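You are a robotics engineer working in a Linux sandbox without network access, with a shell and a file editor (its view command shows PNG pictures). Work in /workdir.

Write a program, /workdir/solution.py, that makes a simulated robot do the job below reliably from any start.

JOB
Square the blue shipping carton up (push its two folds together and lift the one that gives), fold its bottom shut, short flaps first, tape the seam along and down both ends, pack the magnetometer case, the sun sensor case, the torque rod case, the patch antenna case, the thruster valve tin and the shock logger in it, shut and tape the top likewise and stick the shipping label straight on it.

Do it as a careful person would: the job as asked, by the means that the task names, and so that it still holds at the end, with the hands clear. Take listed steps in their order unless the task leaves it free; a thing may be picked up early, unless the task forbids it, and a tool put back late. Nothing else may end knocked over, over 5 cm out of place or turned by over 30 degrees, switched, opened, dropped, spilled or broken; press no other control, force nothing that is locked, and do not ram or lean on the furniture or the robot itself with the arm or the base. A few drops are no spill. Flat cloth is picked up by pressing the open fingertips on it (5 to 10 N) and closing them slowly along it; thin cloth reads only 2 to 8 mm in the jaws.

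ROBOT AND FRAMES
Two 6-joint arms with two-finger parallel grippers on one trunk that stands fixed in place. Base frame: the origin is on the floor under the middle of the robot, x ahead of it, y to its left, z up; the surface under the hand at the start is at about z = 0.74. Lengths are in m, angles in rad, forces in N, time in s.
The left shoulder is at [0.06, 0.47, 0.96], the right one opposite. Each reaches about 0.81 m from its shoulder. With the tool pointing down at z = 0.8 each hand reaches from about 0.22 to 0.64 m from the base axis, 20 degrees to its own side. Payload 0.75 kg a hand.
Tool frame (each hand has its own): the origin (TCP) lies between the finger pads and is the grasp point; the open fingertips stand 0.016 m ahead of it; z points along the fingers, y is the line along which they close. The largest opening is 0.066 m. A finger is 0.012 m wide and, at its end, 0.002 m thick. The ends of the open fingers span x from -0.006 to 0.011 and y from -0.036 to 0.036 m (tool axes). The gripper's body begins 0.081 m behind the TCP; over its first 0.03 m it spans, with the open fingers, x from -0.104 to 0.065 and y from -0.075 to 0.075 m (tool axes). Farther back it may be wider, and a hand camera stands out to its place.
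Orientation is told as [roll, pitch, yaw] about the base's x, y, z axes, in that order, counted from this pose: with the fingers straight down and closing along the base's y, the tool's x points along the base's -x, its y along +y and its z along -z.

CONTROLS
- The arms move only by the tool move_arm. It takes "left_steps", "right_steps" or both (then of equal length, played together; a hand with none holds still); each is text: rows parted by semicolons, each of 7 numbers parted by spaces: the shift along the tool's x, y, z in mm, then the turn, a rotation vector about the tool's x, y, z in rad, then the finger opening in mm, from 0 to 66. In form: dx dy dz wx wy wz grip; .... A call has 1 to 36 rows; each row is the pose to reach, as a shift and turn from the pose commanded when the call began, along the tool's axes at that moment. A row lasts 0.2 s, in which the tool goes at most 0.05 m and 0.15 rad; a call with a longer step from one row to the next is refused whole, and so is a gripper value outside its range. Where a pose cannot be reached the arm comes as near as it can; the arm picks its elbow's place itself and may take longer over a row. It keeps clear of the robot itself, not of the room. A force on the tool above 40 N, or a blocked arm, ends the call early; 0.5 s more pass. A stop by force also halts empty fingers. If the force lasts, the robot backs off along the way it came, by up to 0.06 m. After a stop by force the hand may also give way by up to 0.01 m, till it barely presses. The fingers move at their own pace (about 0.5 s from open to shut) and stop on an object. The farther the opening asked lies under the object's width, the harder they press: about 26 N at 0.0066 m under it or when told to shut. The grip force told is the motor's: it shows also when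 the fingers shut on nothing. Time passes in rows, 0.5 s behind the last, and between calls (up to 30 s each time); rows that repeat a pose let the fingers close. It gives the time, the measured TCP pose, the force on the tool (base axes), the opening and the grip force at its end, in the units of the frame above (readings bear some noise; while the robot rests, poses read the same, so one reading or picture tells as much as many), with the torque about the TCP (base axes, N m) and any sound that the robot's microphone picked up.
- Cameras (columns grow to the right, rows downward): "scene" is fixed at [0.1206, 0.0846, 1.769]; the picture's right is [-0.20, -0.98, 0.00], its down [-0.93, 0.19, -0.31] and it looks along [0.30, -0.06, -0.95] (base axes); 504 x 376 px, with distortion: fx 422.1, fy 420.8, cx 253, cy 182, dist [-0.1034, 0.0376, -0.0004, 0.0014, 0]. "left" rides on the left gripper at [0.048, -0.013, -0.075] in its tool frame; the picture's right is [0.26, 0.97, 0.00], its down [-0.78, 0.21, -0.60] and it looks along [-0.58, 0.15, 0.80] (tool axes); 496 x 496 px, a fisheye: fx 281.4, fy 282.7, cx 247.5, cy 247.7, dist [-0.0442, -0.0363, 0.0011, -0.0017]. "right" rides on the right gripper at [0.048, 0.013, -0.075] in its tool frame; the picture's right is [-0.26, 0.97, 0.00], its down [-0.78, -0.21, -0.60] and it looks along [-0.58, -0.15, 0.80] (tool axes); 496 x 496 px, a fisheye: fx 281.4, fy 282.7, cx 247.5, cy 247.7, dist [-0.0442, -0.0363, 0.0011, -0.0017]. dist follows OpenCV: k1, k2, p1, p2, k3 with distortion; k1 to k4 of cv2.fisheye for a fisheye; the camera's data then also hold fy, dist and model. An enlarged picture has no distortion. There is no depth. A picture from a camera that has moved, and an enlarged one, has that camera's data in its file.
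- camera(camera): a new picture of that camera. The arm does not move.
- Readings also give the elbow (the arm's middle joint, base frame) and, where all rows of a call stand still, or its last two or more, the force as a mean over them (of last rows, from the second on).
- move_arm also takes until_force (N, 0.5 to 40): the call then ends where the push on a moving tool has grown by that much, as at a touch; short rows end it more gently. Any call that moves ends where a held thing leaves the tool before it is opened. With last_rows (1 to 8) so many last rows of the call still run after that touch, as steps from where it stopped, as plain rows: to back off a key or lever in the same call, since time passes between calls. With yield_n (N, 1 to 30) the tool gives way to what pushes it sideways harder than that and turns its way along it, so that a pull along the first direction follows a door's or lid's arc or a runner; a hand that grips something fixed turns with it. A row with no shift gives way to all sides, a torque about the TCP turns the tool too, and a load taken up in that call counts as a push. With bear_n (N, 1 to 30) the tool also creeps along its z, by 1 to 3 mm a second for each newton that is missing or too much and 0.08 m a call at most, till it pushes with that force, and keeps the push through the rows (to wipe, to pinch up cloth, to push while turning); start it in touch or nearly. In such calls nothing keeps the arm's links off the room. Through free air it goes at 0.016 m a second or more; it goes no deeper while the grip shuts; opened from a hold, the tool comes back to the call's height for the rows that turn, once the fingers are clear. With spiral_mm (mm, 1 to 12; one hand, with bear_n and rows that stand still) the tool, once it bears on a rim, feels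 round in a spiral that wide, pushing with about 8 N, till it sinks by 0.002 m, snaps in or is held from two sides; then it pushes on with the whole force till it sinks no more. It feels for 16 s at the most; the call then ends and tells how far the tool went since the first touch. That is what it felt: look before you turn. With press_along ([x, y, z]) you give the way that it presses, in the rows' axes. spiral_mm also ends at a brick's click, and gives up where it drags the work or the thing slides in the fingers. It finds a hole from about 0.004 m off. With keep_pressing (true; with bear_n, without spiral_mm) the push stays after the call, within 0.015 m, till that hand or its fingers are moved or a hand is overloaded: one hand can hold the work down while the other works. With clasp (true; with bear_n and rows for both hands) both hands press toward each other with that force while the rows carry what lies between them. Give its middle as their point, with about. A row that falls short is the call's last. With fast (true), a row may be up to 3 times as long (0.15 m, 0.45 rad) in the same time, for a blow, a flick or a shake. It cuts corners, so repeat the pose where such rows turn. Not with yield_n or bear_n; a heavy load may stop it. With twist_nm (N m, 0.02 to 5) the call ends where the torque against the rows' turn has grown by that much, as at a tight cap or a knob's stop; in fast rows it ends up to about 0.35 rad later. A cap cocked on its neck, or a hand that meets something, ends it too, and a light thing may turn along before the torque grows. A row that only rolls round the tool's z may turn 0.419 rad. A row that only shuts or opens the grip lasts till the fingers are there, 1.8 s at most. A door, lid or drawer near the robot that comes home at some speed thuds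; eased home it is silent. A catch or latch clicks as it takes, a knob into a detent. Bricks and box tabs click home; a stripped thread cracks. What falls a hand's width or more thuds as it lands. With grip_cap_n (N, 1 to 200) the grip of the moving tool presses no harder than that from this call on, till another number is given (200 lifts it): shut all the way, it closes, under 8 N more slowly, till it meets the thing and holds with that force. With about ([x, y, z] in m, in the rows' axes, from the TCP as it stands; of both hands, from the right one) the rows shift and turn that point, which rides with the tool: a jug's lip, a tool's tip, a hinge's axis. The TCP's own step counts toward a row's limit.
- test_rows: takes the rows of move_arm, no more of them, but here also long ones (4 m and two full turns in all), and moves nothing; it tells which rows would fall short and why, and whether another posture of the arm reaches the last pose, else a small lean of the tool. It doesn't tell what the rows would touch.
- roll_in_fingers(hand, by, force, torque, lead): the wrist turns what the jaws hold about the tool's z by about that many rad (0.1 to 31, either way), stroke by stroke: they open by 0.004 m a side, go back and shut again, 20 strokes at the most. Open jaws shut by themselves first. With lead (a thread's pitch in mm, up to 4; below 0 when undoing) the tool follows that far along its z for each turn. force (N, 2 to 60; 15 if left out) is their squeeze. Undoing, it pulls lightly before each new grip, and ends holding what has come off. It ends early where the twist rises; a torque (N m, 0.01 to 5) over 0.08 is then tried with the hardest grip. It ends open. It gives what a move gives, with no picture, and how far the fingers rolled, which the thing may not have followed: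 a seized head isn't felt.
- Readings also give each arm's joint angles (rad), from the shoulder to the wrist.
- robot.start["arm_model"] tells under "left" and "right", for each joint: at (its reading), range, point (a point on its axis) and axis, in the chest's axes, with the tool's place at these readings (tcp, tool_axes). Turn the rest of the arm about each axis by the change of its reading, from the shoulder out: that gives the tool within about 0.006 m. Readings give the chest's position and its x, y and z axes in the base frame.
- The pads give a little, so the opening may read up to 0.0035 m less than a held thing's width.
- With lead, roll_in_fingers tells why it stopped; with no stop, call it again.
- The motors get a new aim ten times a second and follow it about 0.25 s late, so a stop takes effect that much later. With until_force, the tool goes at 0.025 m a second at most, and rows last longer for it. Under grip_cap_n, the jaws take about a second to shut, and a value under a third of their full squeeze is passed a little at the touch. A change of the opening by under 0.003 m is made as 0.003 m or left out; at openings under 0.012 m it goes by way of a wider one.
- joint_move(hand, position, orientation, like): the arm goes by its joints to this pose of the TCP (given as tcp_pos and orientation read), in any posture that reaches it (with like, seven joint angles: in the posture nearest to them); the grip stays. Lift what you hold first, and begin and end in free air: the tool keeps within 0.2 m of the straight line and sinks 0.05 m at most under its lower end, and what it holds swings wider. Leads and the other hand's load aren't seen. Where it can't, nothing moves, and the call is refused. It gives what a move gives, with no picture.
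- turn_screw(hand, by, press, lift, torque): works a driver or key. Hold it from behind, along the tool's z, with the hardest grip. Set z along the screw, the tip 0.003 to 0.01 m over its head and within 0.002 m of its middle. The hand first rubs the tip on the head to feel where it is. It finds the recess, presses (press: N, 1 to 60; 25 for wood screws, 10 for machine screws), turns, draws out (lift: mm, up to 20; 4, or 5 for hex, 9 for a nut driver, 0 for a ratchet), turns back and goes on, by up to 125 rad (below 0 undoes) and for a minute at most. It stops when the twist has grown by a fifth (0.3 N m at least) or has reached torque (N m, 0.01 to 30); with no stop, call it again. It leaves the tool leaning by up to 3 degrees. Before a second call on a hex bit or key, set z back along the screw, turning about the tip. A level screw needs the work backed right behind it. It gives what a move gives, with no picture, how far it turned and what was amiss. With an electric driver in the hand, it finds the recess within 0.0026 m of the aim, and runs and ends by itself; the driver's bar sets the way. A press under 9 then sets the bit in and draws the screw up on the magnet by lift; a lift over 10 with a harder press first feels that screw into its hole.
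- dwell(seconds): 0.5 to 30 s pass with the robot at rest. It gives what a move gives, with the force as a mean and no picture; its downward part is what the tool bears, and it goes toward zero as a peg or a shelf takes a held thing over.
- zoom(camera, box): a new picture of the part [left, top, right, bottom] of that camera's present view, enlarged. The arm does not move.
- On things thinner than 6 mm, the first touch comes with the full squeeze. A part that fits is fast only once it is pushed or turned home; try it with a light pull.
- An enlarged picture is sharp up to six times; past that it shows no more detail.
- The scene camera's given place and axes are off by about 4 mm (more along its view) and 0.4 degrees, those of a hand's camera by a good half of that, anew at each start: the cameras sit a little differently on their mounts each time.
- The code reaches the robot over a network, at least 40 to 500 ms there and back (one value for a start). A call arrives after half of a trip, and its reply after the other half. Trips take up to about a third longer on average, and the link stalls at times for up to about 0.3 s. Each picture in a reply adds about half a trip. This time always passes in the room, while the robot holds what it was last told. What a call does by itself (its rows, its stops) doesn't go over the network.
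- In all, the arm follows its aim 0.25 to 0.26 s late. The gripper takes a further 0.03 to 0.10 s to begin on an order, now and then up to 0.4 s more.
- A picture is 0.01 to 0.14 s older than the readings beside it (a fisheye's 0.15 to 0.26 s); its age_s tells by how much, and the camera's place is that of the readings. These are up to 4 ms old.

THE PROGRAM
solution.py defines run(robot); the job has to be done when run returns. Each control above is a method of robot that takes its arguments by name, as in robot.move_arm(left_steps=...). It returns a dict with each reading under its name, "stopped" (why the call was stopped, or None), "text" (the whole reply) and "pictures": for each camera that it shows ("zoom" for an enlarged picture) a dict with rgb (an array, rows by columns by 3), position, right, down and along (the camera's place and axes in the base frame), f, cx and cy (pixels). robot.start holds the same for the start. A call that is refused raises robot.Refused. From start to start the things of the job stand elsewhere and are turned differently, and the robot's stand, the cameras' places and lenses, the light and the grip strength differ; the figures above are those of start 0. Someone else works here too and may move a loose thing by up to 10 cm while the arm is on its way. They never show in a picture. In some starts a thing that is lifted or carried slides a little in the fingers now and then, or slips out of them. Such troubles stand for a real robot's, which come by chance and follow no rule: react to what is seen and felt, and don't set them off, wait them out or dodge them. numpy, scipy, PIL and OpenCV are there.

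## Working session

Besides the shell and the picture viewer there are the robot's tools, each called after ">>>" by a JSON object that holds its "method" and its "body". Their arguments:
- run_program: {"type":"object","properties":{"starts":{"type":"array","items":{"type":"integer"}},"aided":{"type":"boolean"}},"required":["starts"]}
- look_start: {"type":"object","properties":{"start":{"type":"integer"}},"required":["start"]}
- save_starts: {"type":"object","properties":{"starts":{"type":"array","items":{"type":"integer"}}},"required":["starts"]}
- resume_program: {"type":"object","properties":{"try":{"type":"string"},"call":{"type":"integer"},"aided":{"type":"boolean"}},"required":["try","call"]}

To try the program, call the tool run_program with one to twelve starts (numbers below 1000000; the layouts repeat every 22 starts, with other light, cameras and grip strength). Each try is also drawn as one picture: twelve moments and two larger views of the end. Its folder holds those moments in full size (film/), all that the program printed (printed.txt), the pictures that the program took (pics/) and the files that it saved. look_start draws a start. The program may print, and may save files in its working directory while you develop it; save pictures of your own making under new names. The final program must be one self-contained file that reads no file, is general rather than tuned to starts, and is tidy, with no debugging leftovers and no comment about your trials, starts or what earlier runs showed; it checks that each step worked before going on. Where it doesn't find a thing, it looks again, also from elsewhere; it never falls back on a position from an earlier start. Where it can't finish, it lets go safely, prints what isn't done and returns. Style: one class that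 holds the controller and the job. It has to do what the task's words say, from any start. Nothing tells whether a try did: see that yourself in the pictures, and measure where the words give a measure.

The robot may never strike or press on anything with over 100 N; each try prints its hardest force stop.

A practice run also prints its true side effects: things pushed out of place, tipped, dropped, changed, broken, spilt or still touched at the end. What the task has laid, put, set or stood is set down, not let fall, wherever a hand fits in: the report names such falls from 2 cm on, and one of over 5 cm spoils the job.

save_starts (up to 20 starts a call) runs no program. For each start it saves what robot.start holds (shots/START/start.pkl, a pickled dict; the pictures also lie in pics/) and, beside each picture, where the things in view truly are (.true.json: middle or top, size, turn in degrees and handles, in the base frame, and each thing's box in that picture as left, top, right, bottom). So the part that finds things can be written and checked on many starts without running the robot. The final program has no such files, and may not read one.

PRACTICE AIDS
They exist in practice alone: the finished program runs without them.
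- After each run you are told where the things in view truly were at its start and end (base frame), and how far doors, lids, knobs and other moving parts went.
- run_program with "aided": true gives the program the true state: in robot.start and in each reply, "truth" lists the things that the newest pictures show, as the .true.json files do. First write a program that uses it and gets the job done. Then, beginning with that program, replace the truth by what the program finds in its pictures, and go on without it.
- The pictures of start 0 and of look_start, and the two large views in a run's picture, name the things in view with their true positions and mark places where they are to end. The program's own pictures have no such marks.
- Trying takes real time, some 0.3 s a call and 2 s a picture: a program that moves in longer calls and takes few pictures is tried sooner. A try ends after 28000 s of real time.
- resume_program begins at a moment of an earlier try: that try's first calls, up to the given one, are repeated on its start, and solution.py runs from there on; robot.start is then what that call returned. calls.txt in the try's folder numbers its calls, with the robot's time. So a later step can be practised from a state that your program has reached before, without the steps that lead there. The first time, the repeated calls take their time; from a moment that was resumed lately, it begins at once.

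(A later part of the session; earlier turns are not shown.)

```bash
cd /workdir; cat /tmp/dryall.txt | tail -40; ls src dev | head -60; cat src/50_square.py
```

```text
0: == 17 see that the label is straight NOTE 0.35,0.00,90  NOTE 0.35,-0.16,135  NOTE 0.35,0.00,90  NOTE 0.35,-0.10,145   dry end 0 1236.3
1: == 17 see that the label is straight NOTE 0.35,0.00,90  NOTE 0.35,-0.16,135  NOTE 0.35,0.04,90  NOTE 0.35,-0.10,145   dry end 1 1271.4
2: == 17 see that the label is straight NOTE 0.35,0.00,90  NOTE 0.32,-0.10,145  NOTE 0.35,0.00,90  NOTE 0.35,-0.10,145   dry end 2 1197.2
3: == 17 see that the label is straight NOTE 0.39,0.00,90  NOTE 0.39,-0.16,135  NOTE 0.39,0.04,105  NOTE 0.39,-0.13,135   dry end 3 1260.6
4: == 17 see that the label is straight NOTE 0.35,0.00,90  NOTE 0.32,-0.10,145  NOTE 0.38,0.04,90  NOTE 0.35,-0.10,145   dry end 4 1229.8
5: == 17 see that the label is straight NOTE 0.35,0.00,90  NOTE 0.35,-0.16,135  NOTE 0.35,0.04,90  NOTE 0.35,-0.10,145   dry end 5 1195.8
6: == 17 see that the label is straight NOTE 0.35,0.00,90  NOTE 0.35,-0.16,135  NOTE 0.35,0.00,90  NOTE 0.35,-0.10,145   dry end 6 1206.3
7: == 17 see that the label is straight NOTE 0.35,0.00,90  NOTE 0.32,-0.10,145  NOTE 0.42,0.04,90  NOTE 0.35,-0.10,145   dry end 7 1274.8
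8: == 17 see that the label is straight NOTE 0.35,0.00,90  NOTE 0.35,-0.16,135  NOTE 0.35,0.00,90  NOTE 0.35,-0.10,145   dry end 8 1270.5
9: == 17 see that the label is straight NOTE 0.35,-0.04,90  NOTE 0.35,-0.16,135  NOTE 0.38,0.04,90  NOTE 0.35,-0.10,145   dry end 9 1271.0
10: == 17 see that the label is straight NOTE 0.35,0.00,90  NOTE 0.35,-0.16,135  NOTE 0.35,0.00,90  NOTE 0.35,-0.10,145   dry end 10 1306.
11: == 17 see that the label is straight NOTE 0.35,0.00,90  NOTE 0.32,-0.10,145  NOTE 0.42,0.04,90  NOTE 0.35,-0.10,145   dry end 11 1239.
12: == 17 see that the label is straight NOTE 0.35,0.00,90  NOTE 0.32,-0.10,145  NOTE 0.35,0.04,90  NOTE 0.35,-0.10,145   dry end 12 1233.
13: == 17 see that the label is straight NOTE 0.35,0.00,90  NOTE 0.35,-0.16,135  NOTE 0.35,0.00,90  NOTE 0.35,-0.10,145   dry end 13 1312.
14: == 17 see that the label is straight NOTE 0.35,0.00,90  NOTE 0.35,-0.07,145  NOTE 0.35,0.00,90  NOTE 0.35,-0.07,145   dry end 14 1250.
15: == 17 see that the label is straight NOTE 0.35,0.00,90  NOTE 0.32,-0.10,145  NOTE 0.35,0.00,90  NOTE 0.35,-0.10,145   dry end 15 1205.
16: == 17 see that the label is straight NOTE 0.35,0.00,90  NOTE 0.35,-0.16,135  NOTE 0.35,0.04,90  NOTE 0.35,-0.10,145   dry end 16 1294.
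17: == 17 see that the label is straight NOTE 0.35,0.00,90  NOTE 0.35,-0.16,135  NOTE 0.35,0.04,90  NOTE 0.35,-0.10,145   dry end 17 1253.
18: == 17 see that the label is straight NOTE 0.35,0.00,90  NOTE 0.35,-0.16,135  NOTE 0.35,0.00,90  NOTE 0.35,-0.10,145   dry end 18 1251.
19: == 17 see that the label is straight NOTE 0.35,0.00,90  NOTE 0.32,-0.10,145  NOTE 0.35,0.00,90  NOTE 0.35,-0.10,145   dry end 19 1204.
20: == 17 see that the label is straight NOTE slide_flat [ 0.31  -0.064] NOTE to [ 0.36 -0.07] NOTE 0.35,0.00,90  NOTE 0.35,-0.16,135  NOTE 0.38,0.00,90  NOTE 0.35,-0.10,145   dry end 20 1279.
21: == 17 see that the label is straight NOTE 0.35,0.00,90  NOTE 0.35,-0.16,135  NOTE 0.42,0.04,90  NOTE 0.35,-0.10,145   dry end 21 1339.
dev:
cal1.py
cal2.py
cal3.py
cal4.py
cal5.py
cal6.py
dry.py
e1.py
e10.py
e11.py
e12.py
e13.py
e2.py
e3.py
e4.py
e5.py
e6.py
e7.py
e8.py
e9.py
fit1.py
fit2.py
fit3.py
flaps.py
last.sh
lay.py
lay2.py
layouts.pkl
lib.py
mk.sh
mont.py
off.py
src_before_tidy
src_run113
sum.sh
tin
tin2.py
tin3.py
tinset.py
tintest.py
vis.py

src:
00_head.py
05_shapes.py
10_sight.py
30_motion.py
40_seeing.py
50_square.py
55_carry.py
60_flaps.py
65_tape.py
70_pack.py
75_label.py
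80_job.py
dev.py
drop.py
dropdry.py
dropdry2.py

    # ------------------------------------------------------------ squaring up

    def shear(self):
        """The angle between the carton's walls: 0 when it is flat."""
        return self.state[PART[FOLDS]][0]

    def lying(self):
        """Of the carton on its side: the middle of the wall on the table, and the way along it to the left."""
        T = self.where(CARTON)
        return vec(*(T[:2, 3] + T[:2, 0] * WIDTH / 2 * math.cos(self.shear())), TABLE), T[:3, 0]

    def sheared(self, degrees, drift=0):
        """The pose and the folds' angles of the carton on its side, opened by so much and pushed to the right."""
        foot, u = self.lying()
        middle = foot + UP * CARD - u * drift + WIDTH / 2 * (UP * math.sin(rad(degrees)) - u * math.cos(rad(degrees)))
        return facing(middle, np.cross(UP, u), x=u), (degrees, 0, 0, 0, 0)

    def see_lying(self):
        """Measure where the carton lies and how far it has opened. Near square, only a side view tells that."""
        self.see_guesses([self.sheared(degrees) for degrees in (math.degrees(self.shear()), 60, 40, 20, 2, 90)], LYING)
        if self.shear() > rad(75) and self.look_from_above(LEFT, self.where(CARTON)[:3, 3], 0.3, (0.7, -0.4)):
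            self.expect_carton(*self.sheared(math.degrees(self.shear())), LYING)
            self.see(CARTON, LEFT, 0.03)
            self.park(LEFT)

    def square_up(self):
        """Open the flat carton. It gives only to a push at the height of its creases, so a few heights are tried."""
        self.see_lying()
        for heights in ((0, 0), (-0.001, -0.0015), (0.001, 0.0015), (-0.001, 0.0015), (0.001, -0.0015)) * 2:
            if self.shear() < rad(12) and not self.room_to_open(self.where(CARTON)):
                self.slide_flat()
            if self.shear() < rad(12):
                self.lift_fold(heights)
            if self.shear() > rad(12):
                self.overbend()
            if self.shear() > rad(84):
                return
        raise Failed("the carton doesn't stay square")

    def room_to_open(self, T):
        """Tells whether the flat carton, at a pose, would be clear of the robot's stand and have its folds in reach."""
        actual = self.where(CARTON)
        self.expect(CARTON, T)
        try:
            return corners(self.boxes(CARTON))[..., 0].min() > 0.18 and self.to_folds((0, 0)) and self.to_folds()
        except Failed:
            return False
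        finally:
            self.expect(CARTON, actual)

    def slide_flat(self):
        """Slide the flat carton, with both hands' fingertips pressed on it, to a place where it can be opened."""
        T, boxes = self.where(CARTON), self.boxes(CARTON)
        others = balls_round(self.surroundings(CARTON, "table", "platform"))
        spots = [facing((x, y, T[2, 3]), (-1, 0, 0), x=(0, 1, 0))
                 for x in (0.36, 0.39, 0.34, 0.43) for y in (-0.07, -0.03, -0.11, 0.01, -0.15)]
        clear = (spot for spot in spots
                 if all(clearance(others, placed(blend(T, spot, t) @ inverse(T), boxes)) > 0 for t in (0.5, 0.75, 1)))
        goal, paths = next(filter(self.room_to_open, clear), None), {}

        def path(hand, along, across, tilt):
            start = self.where(CARTON)
            tip = vec(*apply(start, (along, 0, across))[:2], TABLE + 2 * CARD)
            H = pointing(tip, unit((tip - SHOULDER[hand]) * (1, 1, 0)), tilt, x=-UP)
            on = [blend(start, goal, t) @ inverse(start) @ H for t in np.linspace(0, 1, 5)]
            return [shifted(on[0], UP * 0.06), shifted(on[0], UP * 0.012), *on, shifted(on[-1], UP * 0.06)]

        def plan():
            goals = {}
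            for hand, side in SIDES:
                choices = itertools.product((0.1 * side, 0.15 * side), (0, -0.04, 0.04, 0.09), (25, 40, 10))
                paths[hand], q = self.easiest("slide the flat carton", [path(hand, *choice) for choice in choices],
                                              lambda poses: {hand: poses}, CARTON, "table", opening=0.03, most=0.7)
                goals[hand] = q[hand], 0.03
            return goals

        if goal is not None:
            self.approach(CARTON, plan)
            self.move({hand: paths[hand][1] for hand in HANDS}, 0.06)
            self.move({hand: [self.pressing(hand, H, -UP * 8) for H in paths[hand][2:-1]] for hand in HANDS}, 0.03)
            self.move({hand: paths[hand][-1] for hand in HANDS}, 0.06)
            self.park(*HANDS)
            self.see_guesses([(blend(T, goal, t), (2, 0, 0, 0, 0)) for t in (1, 0.7, 0.3, 0)], LYING)

    def at_fold(self, hand, angle, out=0.0, up=0.0):
        """A hand at its fold when the carton is sheared to so many degrees.

        The left fingers prop their fold, and in the end push the carton along. Of the right ones the lower is at
        the crease, or, with some depth, behind the wall while the upper is on the top.
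        """
        (foot, u), (along, tilt, skew, drift, height, depth) = self.lying(), self.stance[hand]
        foot = foot + np.cross(UP, u) * along - u * np.interp(angle, (64, 80), (0, drift)) + UP * (height + up)
        skewed = rot(UP * rad(np.interp(angle, (50, 80), (skew, skew / 2 * (hand == LEFT))))) @ u
        if hand == LEFT:
            tip = foot + u * (LENGTH / 2 + 0.004 + out) + UP * np.interp(angle, (54, 64), (0.0025, 0.012))
            return pointing(tip, -skewed, np.interp(angle, (70, 88), (tilt, 44 + abs(skew) / 10)), y=skewed)
        tilt = np.interp(angle, (30, 70, 100, 135), (tilt, 32, 32, 24))
        slant = max(rad(angle), SQUARE - rad(tilt))
        wall = WIDTH * (UP * math.sin(rad(angle)) - u * math.cos(rad(angle)))
        behind = depth * (ASTRIDE * math.sin(rad(tilt)) / math.sin(slant) - CARD)
        tip = foot - u * (LENGTH / 2 + 0.003 + out) + UP * CARD + wall
        tip += behind * (u * math.cos(slant) - UP * math.sin(slant))
        return pointing(tip, skewed, tilt, y=skewed) @ pose((0, ASTRIDE / 2, 0))

    def to_folds(self, heights=None):
        """Each hand's joint angles and opening beside its fold, held so that it can follow that fold.

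        With heights it is to lift the fold, and without to bend the carton past square.
        """
        start, goals = math.degrees(self.shear()), {}
        drifts = [0] if heights else np.clip(self.lying()[0][1] + 0.04, 0.04, 0.11) + vec(0, 0.04, -0.04)

        def sweep(choice):
            self.stance[hand] = choice
            return {hand: [self.at_fold(hand, start, 0.012, 0.05), self.at_fold(hand, start, 0.012)]
                    + [self.at_fold(hand, angle) for angle in np.linspace(start, end, 13)]
                    + [self.at_fold(hand, end, 0.06, 0.1)]}

        ends, depth = ((66, 75), 0) if heights else ((88, 135), 1)
        for hand, height, end, opening in zip(HANDS, heights or (0, 0), ends, (0, ASTRIDE)):
            choices = [(along, tilt, skew, drift, height, depth)
                       for tilt in (28, 20) for skew in (0, -25, 25, -45, 45)
                       for drift in (drifts if hand == LEFT else self.stance[LEFT][3:4])
                       for along in (0, 0.035, -0.035)]
            self.stance[hand], q = self.easiest("reach the folds", choices, sweep, CARTON, "table", opening=opening)
            goals[hand] = q[hand], opening
        return goals

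    def bend(self, angles, share=1.0, hands=HANDS, speed=0.06, rest=0):
        """Follow the folds through some angles, pushing with a share of the force that this takes."""
        paths, u = {hand: [] for hand in hands}, self.lying()[1]
        for angle in angles:
            inward = np.interp(angle, (12, 26, 60, 80, 88, 105, 135), (19, 15, 8, 8, 18, 16, 10))
            onward = np.interp(angle, (2, 90, 135), (0, 6.5, 9))
            force = share * rot(np.cross(UP, u) * rad(angle)) @ (u * inward + UP * onward)
            for hand in hands:
                push = force if hand == RIGHT else -u * (force @ u)
                paths[hand].append(self.pressing(hand, self.at_fold(hand, angle), push))
        return self.move(paths, speed, rest)

    def leave_folds(self, degrees, *hands):
        """Draw hands back from the carton, which is then sheared by about so much."""
        u = self.lying()[1]
        self.move({hand: [shifted(self.at(hand), u * (out if hand == LEFT else -out) + UP * up)
                          for out, up in ((0.008, 0.004), (0.05, 0.08))] for hand in hands}, 0.08)
        self.expect_carton(*self.sheared(degrees, self.stance[RIGHT][3]), LYING)
        self.stance[RIGHT] = self.stance[RIGHT][:3] + (0,) + self.stance[RIGHT][4:]
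        self.park(*hands)

    def feel_table(self):
        """Lower the fingertips onto the table beside the folds, to learn their true height."""
        free = {hand: self.reading[hand + "_force"][2] for hand in HANDS}
        for depth in (0.002, 0.004, 0.006):
            high = [hand for hand in HANDS if self.reading[hand + "_force"][2] < free[hand] + 10]
            if high:
                self.move({hand: self.at_fold(hand, 0, 0.01, -depth) for hand in high}, 0.012, rest=1)
        for hand in HANDS:
            self.touches_table(hand)

    def free_fingers(self):
        """Draw the hands off the flat carton. If it comes with one of them, the other holds it down meanwhile."""
        for _ in range(3):
            foot, u = self.lying()
            self.move({hand: self.at_fold(hand, 0, 0.03, 0.002) for hand in HANDS}, 0.03)
            self.loosen(CARTON)
            self.see(CARTON, SCENE, 0.04)
            came = (self.lying()[0] - foot) @ u
            if abs(came) < 0.012:
                return
            hand = RIGHT if came > 0 else LEFT
            over = [self.at_fold(hand, 0, out, 0.03) for out in (0.03, -0.15)]
            self.move({hand: over + [self.pressing(hand, self.at_fold(hand, 0, -0.15, 0.004), -UP * 15)]}, 0.05)
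            self.move({OTHER[hand]: self.at_fold(OTHER[hand], 0, 0.02, 0.002)}, 0.02, rest=2)
            self.move({hand: over[::-1]}, 0.06)

    def lift_fold(self, heights):
        """Push the two folds together and lift the right one; push harder if the whole carton rises with it."""
        def span():
            return math.dist(self.at(LEFT)[:3, 3], apply(self.at(RIGHT), (0, -ASTRIDE / 2, 0)))

        self.approach(CARTON, lambda: self.to_folds(heights))
        start = math.degrees(self.shear())
        self.move({hand: [self.at_fold(hand, start, 0.01, 0.05), self.at_fold(hand, 1, 0.01, 0.003)]
                   for hand in HANDS}, 0.08)
        self.feel_table()
        gives = (self.move({hand: [self.at_fold(hand, start, out) for out in (0.01, 0)] for hand in HANDS}, 0.02)
                 and self.bend([start], speed=0.03) and span() > LENGTH + WIDTH - 0.015)
        if gives:
            before = span()
            gives = self.bend(np.linspace(start, 26, 7)[1:], speed=0.04)
            for share in (1.4, 1.8):
                print('SPAN', before - span())
                if gives and before - span() < 0.005:
                    gives = self.bend([26], share, speed=0.02, rest=3)
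            print('SPAN', before - span())
            gives = gives and 0.005 < before - span() < 0.028
            if gives and self.bend(range(30, 76, 5), rest=15):
                self.bend((68, 60, 52, 44), 0.2)
            else:
                self.bend(np.linspace(26, start, 5), 0.6)
        if not gives:
            self.free_fingers()
        self.leave_folds(25 if gives else start, *HANDS)
        self.see_lying()

    def overbend(self):
        """Bend the carton far past square, as it springs back by some 50 degrees."""
        self.approach(CARTON, self.to_folds)
        start = math.degrees(self.shear()) - 2
        self.move({hand: [self.at_fold(hand, start, 0.012, up) for up in (0.05, 0)] for hand in HANDS}, 0.06)
        if self.bend([start], 0.5) and self.bend(np.linspace(start + 4, 88, 14)):
            self.leave_folds(88, LEFT)
            if self.bend(range(92, 138, 4), 1, [RIGHT], rest=20):
                self.bend(range(132, 95, -6), 0.6, [RIGHT])
                self.bend((92, 86), 0.1, [RIGHT])
            self.leave_folds(90, RIGHT)
        else:
            self.leave_folds(start, *HANDS)
        self.see_lying()
```

```bash
cd /workdir; cat src/00_head.py src/30_motion.py
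```

```text
"""Square up, tape, pack and label a shipping carton with two arms.

Poses are 4 x 4 matrices in the base frame. A hand's pose is that of the point between its fingertips.

The things are found by laying the outlines of simple box models on the pictures. The same estimate holds the errors
of the joints' readings and of the cameras' mounts, so each look from a hand also corrects that arm. A motion is
rehearsed on a model of the arm, among the known things, before it is made. The arms are soft: they press by aiming
beyond what they touch, and feel by how far they trail their aim.
"""
import itertools
import math
import re

import cv2
import numpy as np
from scipy.sparse.csgraph import dijkstra
from scipy.spatial.distance import cdist
from scipy.spatial.transform import Rotation

LEFT, RIGHT = HANDS = ("left", "right")
OTHER, SIDES = {LEFT: RIGHT, RIGHT: LEFT}, ((LEFT, 1), (RIGHT, -1))
UP = np.array([0.0, 0.0, 1.0])
TABLE = 0.74
rad = math.radians


class Failed(Exception):
    """A step of the job could not be done."""


# ---------------------------------------------------------------- geometry

def vec(*values):
    return np.array(values, float)


def unit(v):
    return np.asarray(v, float) / np.linalg.norm(v, axis=-1, keepdims=True)


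def heading(angle):
    """The level direction at an angle from the x axis."""
    return vec(math.cos(angle), math.sin(angle), 0)


def azimuth(v):
    return math.atan2(v[1], v[0])


def wrap(angle, period=2 * math.pi):
    return (angle + period / 2) % period - period / 2


def rot(rotvec):
    return cv2.Rodrigues(np.asarray(rotvec, float))[0]


def rotvec(R):
    return Rotation.from_matrix(R).as_rotvec()


def pose(p=(0, 0, 0), R=None):
    T = np.eye(4)
    T[:3, 3] = p
    if R is not None:
        T[:3, :3] = R
    return T


def facing(p, z, x=None, y=None):
    """The pose at p with this z axis and with its x or y axis as near as can be to the one given."""
    z = unit(z)
    x = unit(np.cross(y if x is None else np.cross(z, x), z))
    return pose(p, np.column_stack([x, np.cross(z, x), z]))


def upright(p, yaw):
    return pose(p, rot(UP * yaw))


def apply(T, points):
    return np.asarray(points, float) @ T[:3, :3].T + T[:3, 3]


def inverse(T):
    return pose(-T[:3, :3].T @ T[:3, 3], T[:3, :3].T)


def shifted(T, by):
    return pose(by) @ T


def backed(T, by):
    """The hand pose drawn back along its fingers."""
    return T @ pose((0, 0, -by))


def pitched(degrees):
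    return pose(R=rot((0, rad(degrees), 0)))


def rolled(degrees):
    return pose(R=rot((rad(degrees), 0, 0)))


def turned(T, by, about):
    """A pose turned by a rotation vector about a point."""
    R = rot(by)
    return pose(about - R @ about, R) @ T


def blend(A, B, t):
    """The pose at a share of the way from one pose to another."""
    return pose(A[:3, 3] + (B[:3, 3] - A[:3, 3]) * t, A[:3, :3] @ rot(rotvec(A[:3, :3].T @ B[:3, :3]) * t))


def pointing(p, toward, tilt, **axis):
    """A hand at p whose fingers point down, but tilted by so many degrees toward a level direction."""
    return facing(p, toward * math.sin(rad(tilt)) - UP * math.cos(rad(tilt)), **axis)


def apart(A, B):
    """Distance and angle between two poses."""
    return np.linalg.norm(B[:3, 3] - A[:3, 3]), np.linalg.norm(rotvec(A[:3, :3].T @ B[:3, :3]))


# ---------------------------------------------------------------- the arms
# Joints: azimuth, shoulder, elbow, forearm roll, wrist bend, tool roll; right-handed on both arms.

SHOULDER = {LEFT: vec(0.06, 0.47, 0.96), RIGHT: vec(0.06, -0.47, 0.96)}
JOINT_SIGN = {LEFT: vec(-1, 1, 1, -1, 1, -1), RIGHT: np.ones(6)}
JOINT_LOW = vec(-3.054, -1.815, 0.035, -3.054, -1.833, -3.054)
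JOINT_HIGH = vec(3.054, 1.222, 3.107, 3.054, 2.199, 3.054)
PARK = {LEFT: vec(1, -0.75, 2.2, 0, 1.55, 0), RIGHT: vec(-1, -0.75, 2.2, 0, 1.55, 0)}
SWING = vec(0.5, 0.5, 0.4, 0.2, 0.2, 0.15)  # about how far each joint moves the hand, in m a rad
UPPER_ARM, FOREARM = vec(0.06, 0, 0.3), 0.3
HAND, TIP = 0.2157, 0.016  # from the wrist and from the TCP to the fingertips
FINGERS_DOWN = np.diag([-1.0, 1.0, -1.0])
OPEN = 0.066
COMPLIANCE = vec(0.0062, 0.005, 0.0045, 0.011, 0.008, 0.05)  # how far each joint gives, in rad a N m
NO_LOAD = (0, (0, 0, 0))  # a mass, and its place in the hand


def chain(hand, q):
    """The fingertip pose, and a point on and the axis of each joint."""
    R, frames = np.eye(3), []
    for angle, axis in zip(q, np.eye(3)[[2, 1, 1, 2, 1, 2]]):
        R = R @ rot(axis * angle)
        frames.append((R, R @ axis))
    elbow = SHOULDER[hand] + frames[1][0] @ UPPER_ARM
    wrist = elbow + frames[2][0][:, 2] * FOREARM
    points = np.array([SHOULDER[hand], SHOULDER[hand], elbow, wrist, wrist, wrist])
    return pose(wrist + R[:, 2] * HAND, R), points, np.array([axis for _, axis in frames])


def forward(hand, q):
    return chain(hand, q)[0]


def joint_room(q):
    """How far the joints are from their nearest stop."""
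    return min((q - JOINT_LOW).min(), (JOINT_HIGH - q).min())


def spare_reach(hand, T):
    """How much farther than to a pose the arm could stretch."""
    return np.linalg.norm(UPPER_ARM) + FOREARM - math.dist(backed(T, HAND)[:3, 3], SHOULDER[hand])


def postures(hand, T):
    """The two sets of joint angles that give a fingertip pose, or none if it is too far or too near."""
    w = backed(T, HAND)[:3, 3] - SHOULDER[hand]
    d, upper, crank = np.linalg.norm(w), np.linalg.norm(UPPER_ARM), math.atan2(UPPER_ARM[0], UPPER_ARM[2])
    if not 0.1 < d < upper + FOREARM - 0.003:
        return []
    shoulder = math.atan2(math.hypot(w[0], w[1]), w[2]) - crank
    shoulder -= math.acos((upper ** 2 + d ** 2 - FOREARM ** 2) / (2 * upper * d))
    elbow = math.pi + crank - math.acos((upper ** 2 + FOREARM ** 2 - d ** 2) / (2 * upper * FOREARM))
    M = (rot(UP * azimuth(w)) @ rot((0, shoulder + elbow, 0))).T @ T[:3, :3]
    q = vec(azimuth(w), shoulder, elbow, math.atan2(M[1, 2], M[0, 2]), math.acos(np.clip(M[2, 2], -1, 1)),
            math.atan2(M[2, 1], -M[2, 0]))
    return sorted([q, wrap(q * vec(1, 1, 1, 1, -1, 1) + vec(0, 0, 0, math.pi, 0, math.pi))], key=lambda q: abs(q[3]))


def solve(hand, T, near=None):
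    """Joint angles within their limits for a fingertip pose, nearest to the ones given, or None."""
    if near is None:
        return next((q for q in postures(hand, T) if joint_room(q) > 0.12), None)
    q = min((near + wrap(q - near) for q in postures(hand, T)), key=lambda q: np.abs(q - near).sum(), default=None)
    return q if q is not None and joint_room(q) > 0.03 else None


def rehearse(hand, poses, gap=None, start=None, least=0):
    """How easily an arm follows poses, from 0 (not at all) to 1, and the joint angles to begin with.

    What counts is the least of its room in the joints, its spare reach, the bend of its wrist and its gap to things.
    """
    best, steps = (0, None), [(poses[0], True)]
    for A, B in zip(poses, poses[1:]):
        parts = 1 + int(np.dot(apart(A, B), (16, 4)))
        steps += [(blend(A, B, k / parts), False) for k in range(1, parts)] + [(B, True)]
    for q in postures(hand, poses[0]) if start is None else [start]:
        first, ease = q, 1 - 0.01 * np.abs(q[3::2]).sum()
        for T, key in steps:
            q = solve(hand, T, q)
            if q is None:
                break
            ease = min(ease, joint_room(q) / 0.3, spare_reach(hand, T) / 0.04, q[4] * np.sign(first[4]) / 0.25,
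                       gap(q) / 0.02 if gap and key else 1)
            if ease <= max(best[0], least):
                break
        else:
            best = ease, first
    return best


def drag(hand, q, side, load):
    """How far each motor's aim has to lead its joint to bear the arm's weight and a load, and to beat friction."""
    T, points, axes = chain(hand, q)
    masses = (((points[1] + points[2]) / 2, 1.2, 2), ((points[2] + points[3]) / 2, 0.9, 3), (points[3], 0.5, 4),
              (apply(T, (-0.01, 0, 0.08 - HAND)), 0.9, 6))
    weight = sum((np.cross(at - points, -9.81 * mass * UP) * axes).sum(1) * (np.arange(6) < borne_by)
                 for at, mass, borne_by in masses)
    carried = (np.cross(apply(T, load[1]) - points, -9.81 * load[0] * UP) * axes).sum(1)
    friction = vec(2.7, 10 + 0.85 * abs(weight[1]) + 2.5 * abs(carried[1]), 9.6, 3.2, 4.8, 3.6)
    return (friction * side - vec(0, 2.3, 1.4, 11, 6, 0) * weight) / 1000 - vec(0, 0.0049, 0.0105, 0, 0, 0) * carried

class Packer:
    """The controller and the job."""

    def __init__(self, robot):
        self.robot, self.reading, self.heard, self.stopped = robot, robot.start, [], None
        self.lenses = robot.start["pictures"]
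        self.mounts = {hand: inverse(self.read_pose(hand)) @ camera_pose(self.lenses[hand]) for hand in HANDS}

        # The estimate, its covariance, and for each thing that lies about the pose from which its part is counted.
        self.state = np.zeros(sum(len(spread) for spread in SPREADS.values()))
        self.doubt = np.diag(np.concatenate(list(SPREADS.values())) ** 2)
        self.base = {}
        self.fixtures = {"platform": PLATFORM, "table": box((0.7, 0, TABLE - 0.1), (1.1, 2.4, 0.2))}
        self.edge, self.gun_place, self.lower_flaps, self.fallen = None, None, 0, set()

        # For each hand: its last command, the joint angles meant by that, and the way each joint last turned.
        self.sent, self.joints, self.side = {}, {}, {}
        self.grip, self.load = dict.fromkeys(HANDS, OPEN), dict.fromkeys(HANDS, NO_LOAD)

        # For each hand what it holds, by name and as balls; for each such thing the hand's pose on it, and its place.
        self.holding, self.held = dict.fromkeys(HANDS), {hand: [] for hand in HANDS}
        self.holds, self.taken_from = {GUN: GUN_HOLD}, {}

        # What planning has chosen: how easy its last choice is, and how the hands are held at the folds and the label.
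        self.ease, self.stance, self.skew, self.amends, self.peeled = 0, {}, 0, pose(), None
        self.random = np.random.default_rng(0)
        for hand in HANDS:
            self.hold_still(hand)

    # ------------------------------------------------------------ moving

    def call(self, control, **arguments):
        """Use a control of the robot, and keep its readings and the sounds that it tells of."""
        reply = getattr(self.robot, control)(**arguments)
        if "left_tcp_pos" in reply:
            self.reading = reply
        self.heard += re.findall(r"\b(?:rip|snap|thud)\b", reply["text"])
        return reply

    def read_pose(self, hand):
        R = Rotation.from_euler("xyz", self.reading[hand + "_orientation"]).as_matrix() @ FINGERS_DOWN
        return backed(pose(self.reading[hand + "_tcp_pos"], R), -TIP)

    def read_joints(self, hand):
        q = np.delete(self.reading[hand + "_joint angles"], 2) * JOINT_SIGN[hand]
        exact = solve(hand, self.read_pose(hand), q)
        return q if exact is None else exact

    def hold_still(self, hand):
        """Command the hand to stay where it is, so that the pose that further rows start from is known."""
        q = self.joints[hand] = self.read_joints(hand)
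        self.side[hand] = np.zeros(6)
        self.sent[hand] = forward(hand, q + drag(hand, q, self.side[hand], self.load[hand]))
        T = backed(self.sent[hand], TIP)
        self.call("joint_move", hand=hand, position=T[:3, 3].tolist(),
                  orientation=Rotation.from_matrix(T[:3, :3] @ FINGERS_DOWN).as_euler("xyz").tolist(),
                  like=np.insert(q * JOINT_SIGN[hand], 2, 0).tolist())

    def offsets(self, hand):
        """By how much the joints' true angles differ from their readings."""
        return self.state[PART["zero", hand]] + self.state[PART["play", hand]]

    def at(self, hand):
        """Where the hand truly is."""
        return forward(hand, self.read_joints(hand) + self.offsets(hand))

    def aim(self, hand):
        """Where the hand was last told to be."""
        return forward(hand, self.joints[hand] + self.offsets(hand))

    def lag(self, hand):
        """How far something holds the fingertips off their aim."""
        return self.at(hand)[:3, 3] - self.aim(hand)[:3, 3]

    def gap(self, hand):
        return self.reading[hand + "_finger_gap"]

    def send(self, rows, **options):
        """Play rows of (joint angles, opening) for one hand or both. Tells whether they ran to their end."""
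        aims = {}
        for hand in rows:
            aims[hand] = [(self.sent[hand], self.grip[hand])]
            for q, opening in rows[hand]:
                self.side[hand] = np.clip(self.side[hand] + (q - self.joints[hand]) / 0.0015, -1, 1)
                self.joints[hand], self.grip[hand] = q, opening
                aims[hand].append((forward(hand, q + drag(hand, q, self.side[hand], self.load[hand])), opening))
        fine = {hand: [] for hand in rows}
        for i in range(len(aims[hand]) - 1):
            steps = [apart(backed(a[i][0], TIP), backed(a[i + 1][0], TIP)) for a in aims.values()]
            parts = 1 + int((np.array(steps) / (0.048, 0.145)).max())
            for hand, a in aims.items():
                fine[hand] += [(blend(a[i][0], a[i + 1][0], (k + 1) / parts), a[i + 1][1]) for k in range(parts)]
        for first in range(0, len(fine[hand]), 36):
            text = {}
            for hand in rows:
                origin, lines = inverse(backed(self.sent[hand], TIP)), []
                for T, opening in fine[hand][first:first + 36]:
                    step = origin @ backed(T, TIP)
                    numbers = [*step[:3, 3] * 1000, *rotvec(step[:3, :3]), min(opening, OPEN) * 1000]
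                    lines.append(" ".join(f"{n:.5f}" for n in numbers))
                    self.sent[hand] = T
                text[hand + "_steps"] = "; ".join(lines)
            reply = self.call("move_arm", **text, **options)
            self.stopped, short = reply["stopped"], "out of reach" in reply["text"]
            for hand in HANDS if self.stopped else rows if short else ():
                self.hold_still(hand)
            for hand, name in self.holding.items():
                if name and ("left the tool" in str(self.stopped) if name == LABEL else self.gap(hand) < 0.008):
                    self.lose(hand)
            if self.stopped or short:
                return False
        return True

    def move(self, paths, speed=0.15, rest=0, **options):
        """Lead one hand or both through key poses, each a pose or a pair of pose and opening."""
        keys = {}
        for hand, path in paths.items():
            keys[hand] = [(self.aim(hand), self.grip[hand])]
            for key in path if isinstance(path, list) else [path]:
                keys[hand].append(key if isinstance(key, tuple) else (key, keys[hand][-1][1]))
        rows = {hand: [(self.joints[hand], None)] for hand in paths}
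        for i in range(len(keys[hand]) - 1):
            steps = np.array([apart(k[i][0], k[i + 1][0]) for k in keys.values()])
            parts = 1 + int((steps / (0.2 * speed, min(0.125, 1.2 * speed))).max())
            for part in range(parts):
                goals = {hand: self.joints_for(hand, blend(k[i][0], k[i + 1][0], (part + 1) / parts), rows[hand][-1][0])
                         for hand, k in keys.items()}
                shoulder = max(abs(q[1] - rows[hand][-1][0][1]) for hand, q in goals.items())
                for hand, q in goals.items():
                    between = np.linspace(rows[hand][-1][0], q, 2 + int(shoulder / (0.4 * speed + 0.002)))
                    rows[hand] += [(q, keys[hand][i + 1][1]) for q in between[1:]]
        return self.send({hand: r[1:] + r[-1:] * rest for hand, r in rows.items()}, **options)

    def joints_for(self, hand, T, near):
        """What the joints have to read for the hand to be at a pose, or as near as it gets to one just out of reach."""
        T = shifted(T, unit(SHOULDER[hand] - backed(T, HAND)[:3, 3]) * np.clip(0.004 - spare_reach(hand, T), 0, 0.008))
        q = solve(hand, T, near + self.offsets(hand))
        if q is None:
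            raise Failed(f"the {hand} hand can't reach {np.round(T[:3, 3], 2)}")
        return q - self.offsets(hand)

    def pressing(self, hand, T, force):
        """The aim that makes the soft arm push with a force while its fingertips are at a pose."""
        q = solve(hand, T, self.posture(hand))
        if q is None:
            return T
        _, points, axes = chain(hand, q)
        return forward(hand, q + COMPLIANCE * (np.cross(T[:3, 3] - points, force) * axes).sum(1))

    def set_grip(self, openings, **options):
        return self.send({hand: [(self.joints[hand], g)] * 3 for hand, g in openings.items()}, **options)

    def hold(self, hand, name, hold):
        """Note that a hand, at a pose in a thing's frame, has taken that thing up."""
        self.holding[hand], self.holds[name] = name, hold
        self.held[hand] = [balls_round(placed(inverse(hold), SHAPES[name]))]
        self.taken_from.setdefault(name, self.where(name))
        del self.base[name]

    def lose(self, hand):
        """Note that what a hand held has slipped out, and break the step off."""
        name = self.holding[hand]
        self.expect(name, resting_on(self.at(hand) @ inverse(self.holds[name]), self.taken_from[name]))
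        self.fallen.add(name)
        self.let_go(hand, 0.04)
        raise Failed(f"the {name} slipped out of the {hand} hand")

    def let_go(self, hand, opening):
        self.taken_from.pop(self.holding[hand], None)
        self.holding[hand], self.held[hand], self.load[hand] = None, [], NO_LOAD
        self.set_grip({hand: opening}, grip_cap_n=200)

    # ------------------------------------------------------------ finding a way

    def surroundings(self, *but):
        """The boxes of all that is known to stand about, save the things named."""
        return np.vstack([boxes for name, boxes in self.fixtures.items() if name not in but]
                         + [self.boxes(name) for name in self.base if name not in but])

    def posture(self, hand):
        """The true joint angles that the arm was last told to take."""
        return self.joints[hand] + self.offsets(hand)

    def room(self, hand, *but, opening=None, laden=True):
        """A function of the arm's joint angles: its gap to all but the things named. An arm named counts as parked."""
        boxes, other = self.surroundings(*but), OTHER[hand]
        posture = PARK[other] if other in but else self.posture(other)
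        other = arm_balls(other, posture, self.grip[other], *self.held[other])

        def gap(q):
            balls = arm_balls(hand, q, self.grip[hand] if opening is None else opening, *self.held[hand] * laden)
            return min(clearance(balls, boxes), (cdist(balls[:, :3], other[:, :3]) - balls[:, 3:] - other[:, 3]).min())
        return gap

    def way(self, hand, goal, opening, margin):
        """The shortest clear way to some joint angles that is found among postures round its two ends."""
        start, gap = self.posture(hand), self.room(hand, opening=opening)
        ends = [(forward(hand, q), q, gap(q)) for q in (start, goal)]

        def clear(q):
            T = forward(hand, q)
            needed = min(margin, *[own - 0.004 + 6 * margin * np.dot(apart(T, end), (1, 0.1)) for end, _, own in ends])
            return joint_room(q) > 0.03 and gap(q) > needed

        def stops():
            for end, q, _ in ends:
                for by in (0.06, 0.12, 0.2):
                    for T in (backed(end, by), shifted(end, UP * by), shifted(backed(end, by), UP * by)):
                        yield solve(hand, T, q)
            for _ in range(60):
                q = start + (goal - start) * self.random.random()
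                q[:3] += (PARK[hand] - q)[:3] * self.random.random(3) ** 2
                yield q + self.random.normal(0, 0.2, 6)

        nodes, checked, more = [start, goal], {}, stops()
        while True:
            cost = cdist(np.multiply(nodes, SWING), np.multiply(nodes, SWING)) + 0.05
            for pair, good in checked.items():
                cost[pair] *= good
            before, route = dijkstra(cost, indices=0, return_predecessors=True)[1], [1]
            while route[0] > 0:
                route.insert(0, before[route[0]])
            if route[0] < 0:
                fresh = [q for q in more if q is not None and clear(q)]
                if not fresh:
                    return None
                nodes += fresh
                continue
            for pair in zip(route, route[1:]):
                if pair not in checked:
                    checked[pair] = all(map(clear, np.linspace(*[nodes[i] for i in pair], 3 + int(cost[pair] / 0.02))))
                if not checked[pair]:
                    break
            else:
                return [nodes[i] for i in route]

    def travel(self, hand, goal, opening=None, near=None, speed=0.2):
        """Take the hand through free air to a pose or to joint angles."""
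        q = goal if np.ndim(goal) == 1 else solve(hand, goal, near)
        opening = self.grip[hand] if opening is None else opening
        for _ in range(3):
            ways = (self.way(hand, q, opening, margin) for margin in (0.035, 0.025, 0.018, 0.012) if q is not None)
            way = next(filter(None, ways), None)
            if not way:
                raise Failed(f"there is no clear way for the {hand} hand")
            self.forget(("play", hand))
            rows = []
            for a, b in zip(way, way[1:]):
                poses = [forward(hand, between) for between in np.linspace(a, b, 9)]
                parts = 1 + int(8 * (np.array(list(map(apart, poses, poses[1:]))) / (0.2 * speed, 0.65 * speed)).max())
                rows += [(between - self.offsets(hand), opening) for between in np.linspace(a, b, parts + 1)[1:]]
            if self.send({hand: rows}) and np.abs(self.read_joints(hand) - self.joints[hand]).max() < 1:
                return
            if self.stopped:
                break
            self.hold_still(hand)
        raise Failed(f"the {hand} hand was stopped on its way")

    def park(self, *hands):
        """Take arms to their sides, out of the way and out of the scene camera's view."""
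        for hand in hands:
            if np.abs(self.joints[hand] - PARK[hand]).max() > 0.2:
                self.travel(hand, PARK[hand])

    def easiest(self, what, choices, paths, *but, least=0, most=0.9, **hand_as):
        """Of several choices the one whose paths, given for each hand, are easiest; the earlier of equal ones.

        Gives that choice and, for each hand, the joint angles to begin with; self.ease tells how easy it is.
        """
        gaps = {hand: self.room(hand, *HANDS, *but, **hand_as) for hand in HANDS}
        self.ease, best = least, None
        for choice in choices:
            if self.ease >= most:
                break
            tried = {hand: rehearse(hand, poses, gaps[hand], least=self.ease) for hand, poses in paths(choice).items()}
            ease = min(most, *[ease for ease, _ in tried.values()])
            if ease > self.ease * (1.05 if best else 1):
                self.ease, best = ease, (choice, {hand: q for hand, (_, q) in tried.items()})
        if not best:
            raise Failed(f"there is no room to {what}")
        return best

    def ease_of(self, *searches, most=0.9):
        """How easy the hardest of several things is, each given as the choices and paths for easiest()."""
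        try:
            for choices, paths, opening in searches:
                self.easiest("", choices, paths, CARTON, opening=opening, most=most)
                most = self.ease
        except Failed:
            return 0
        return most
```

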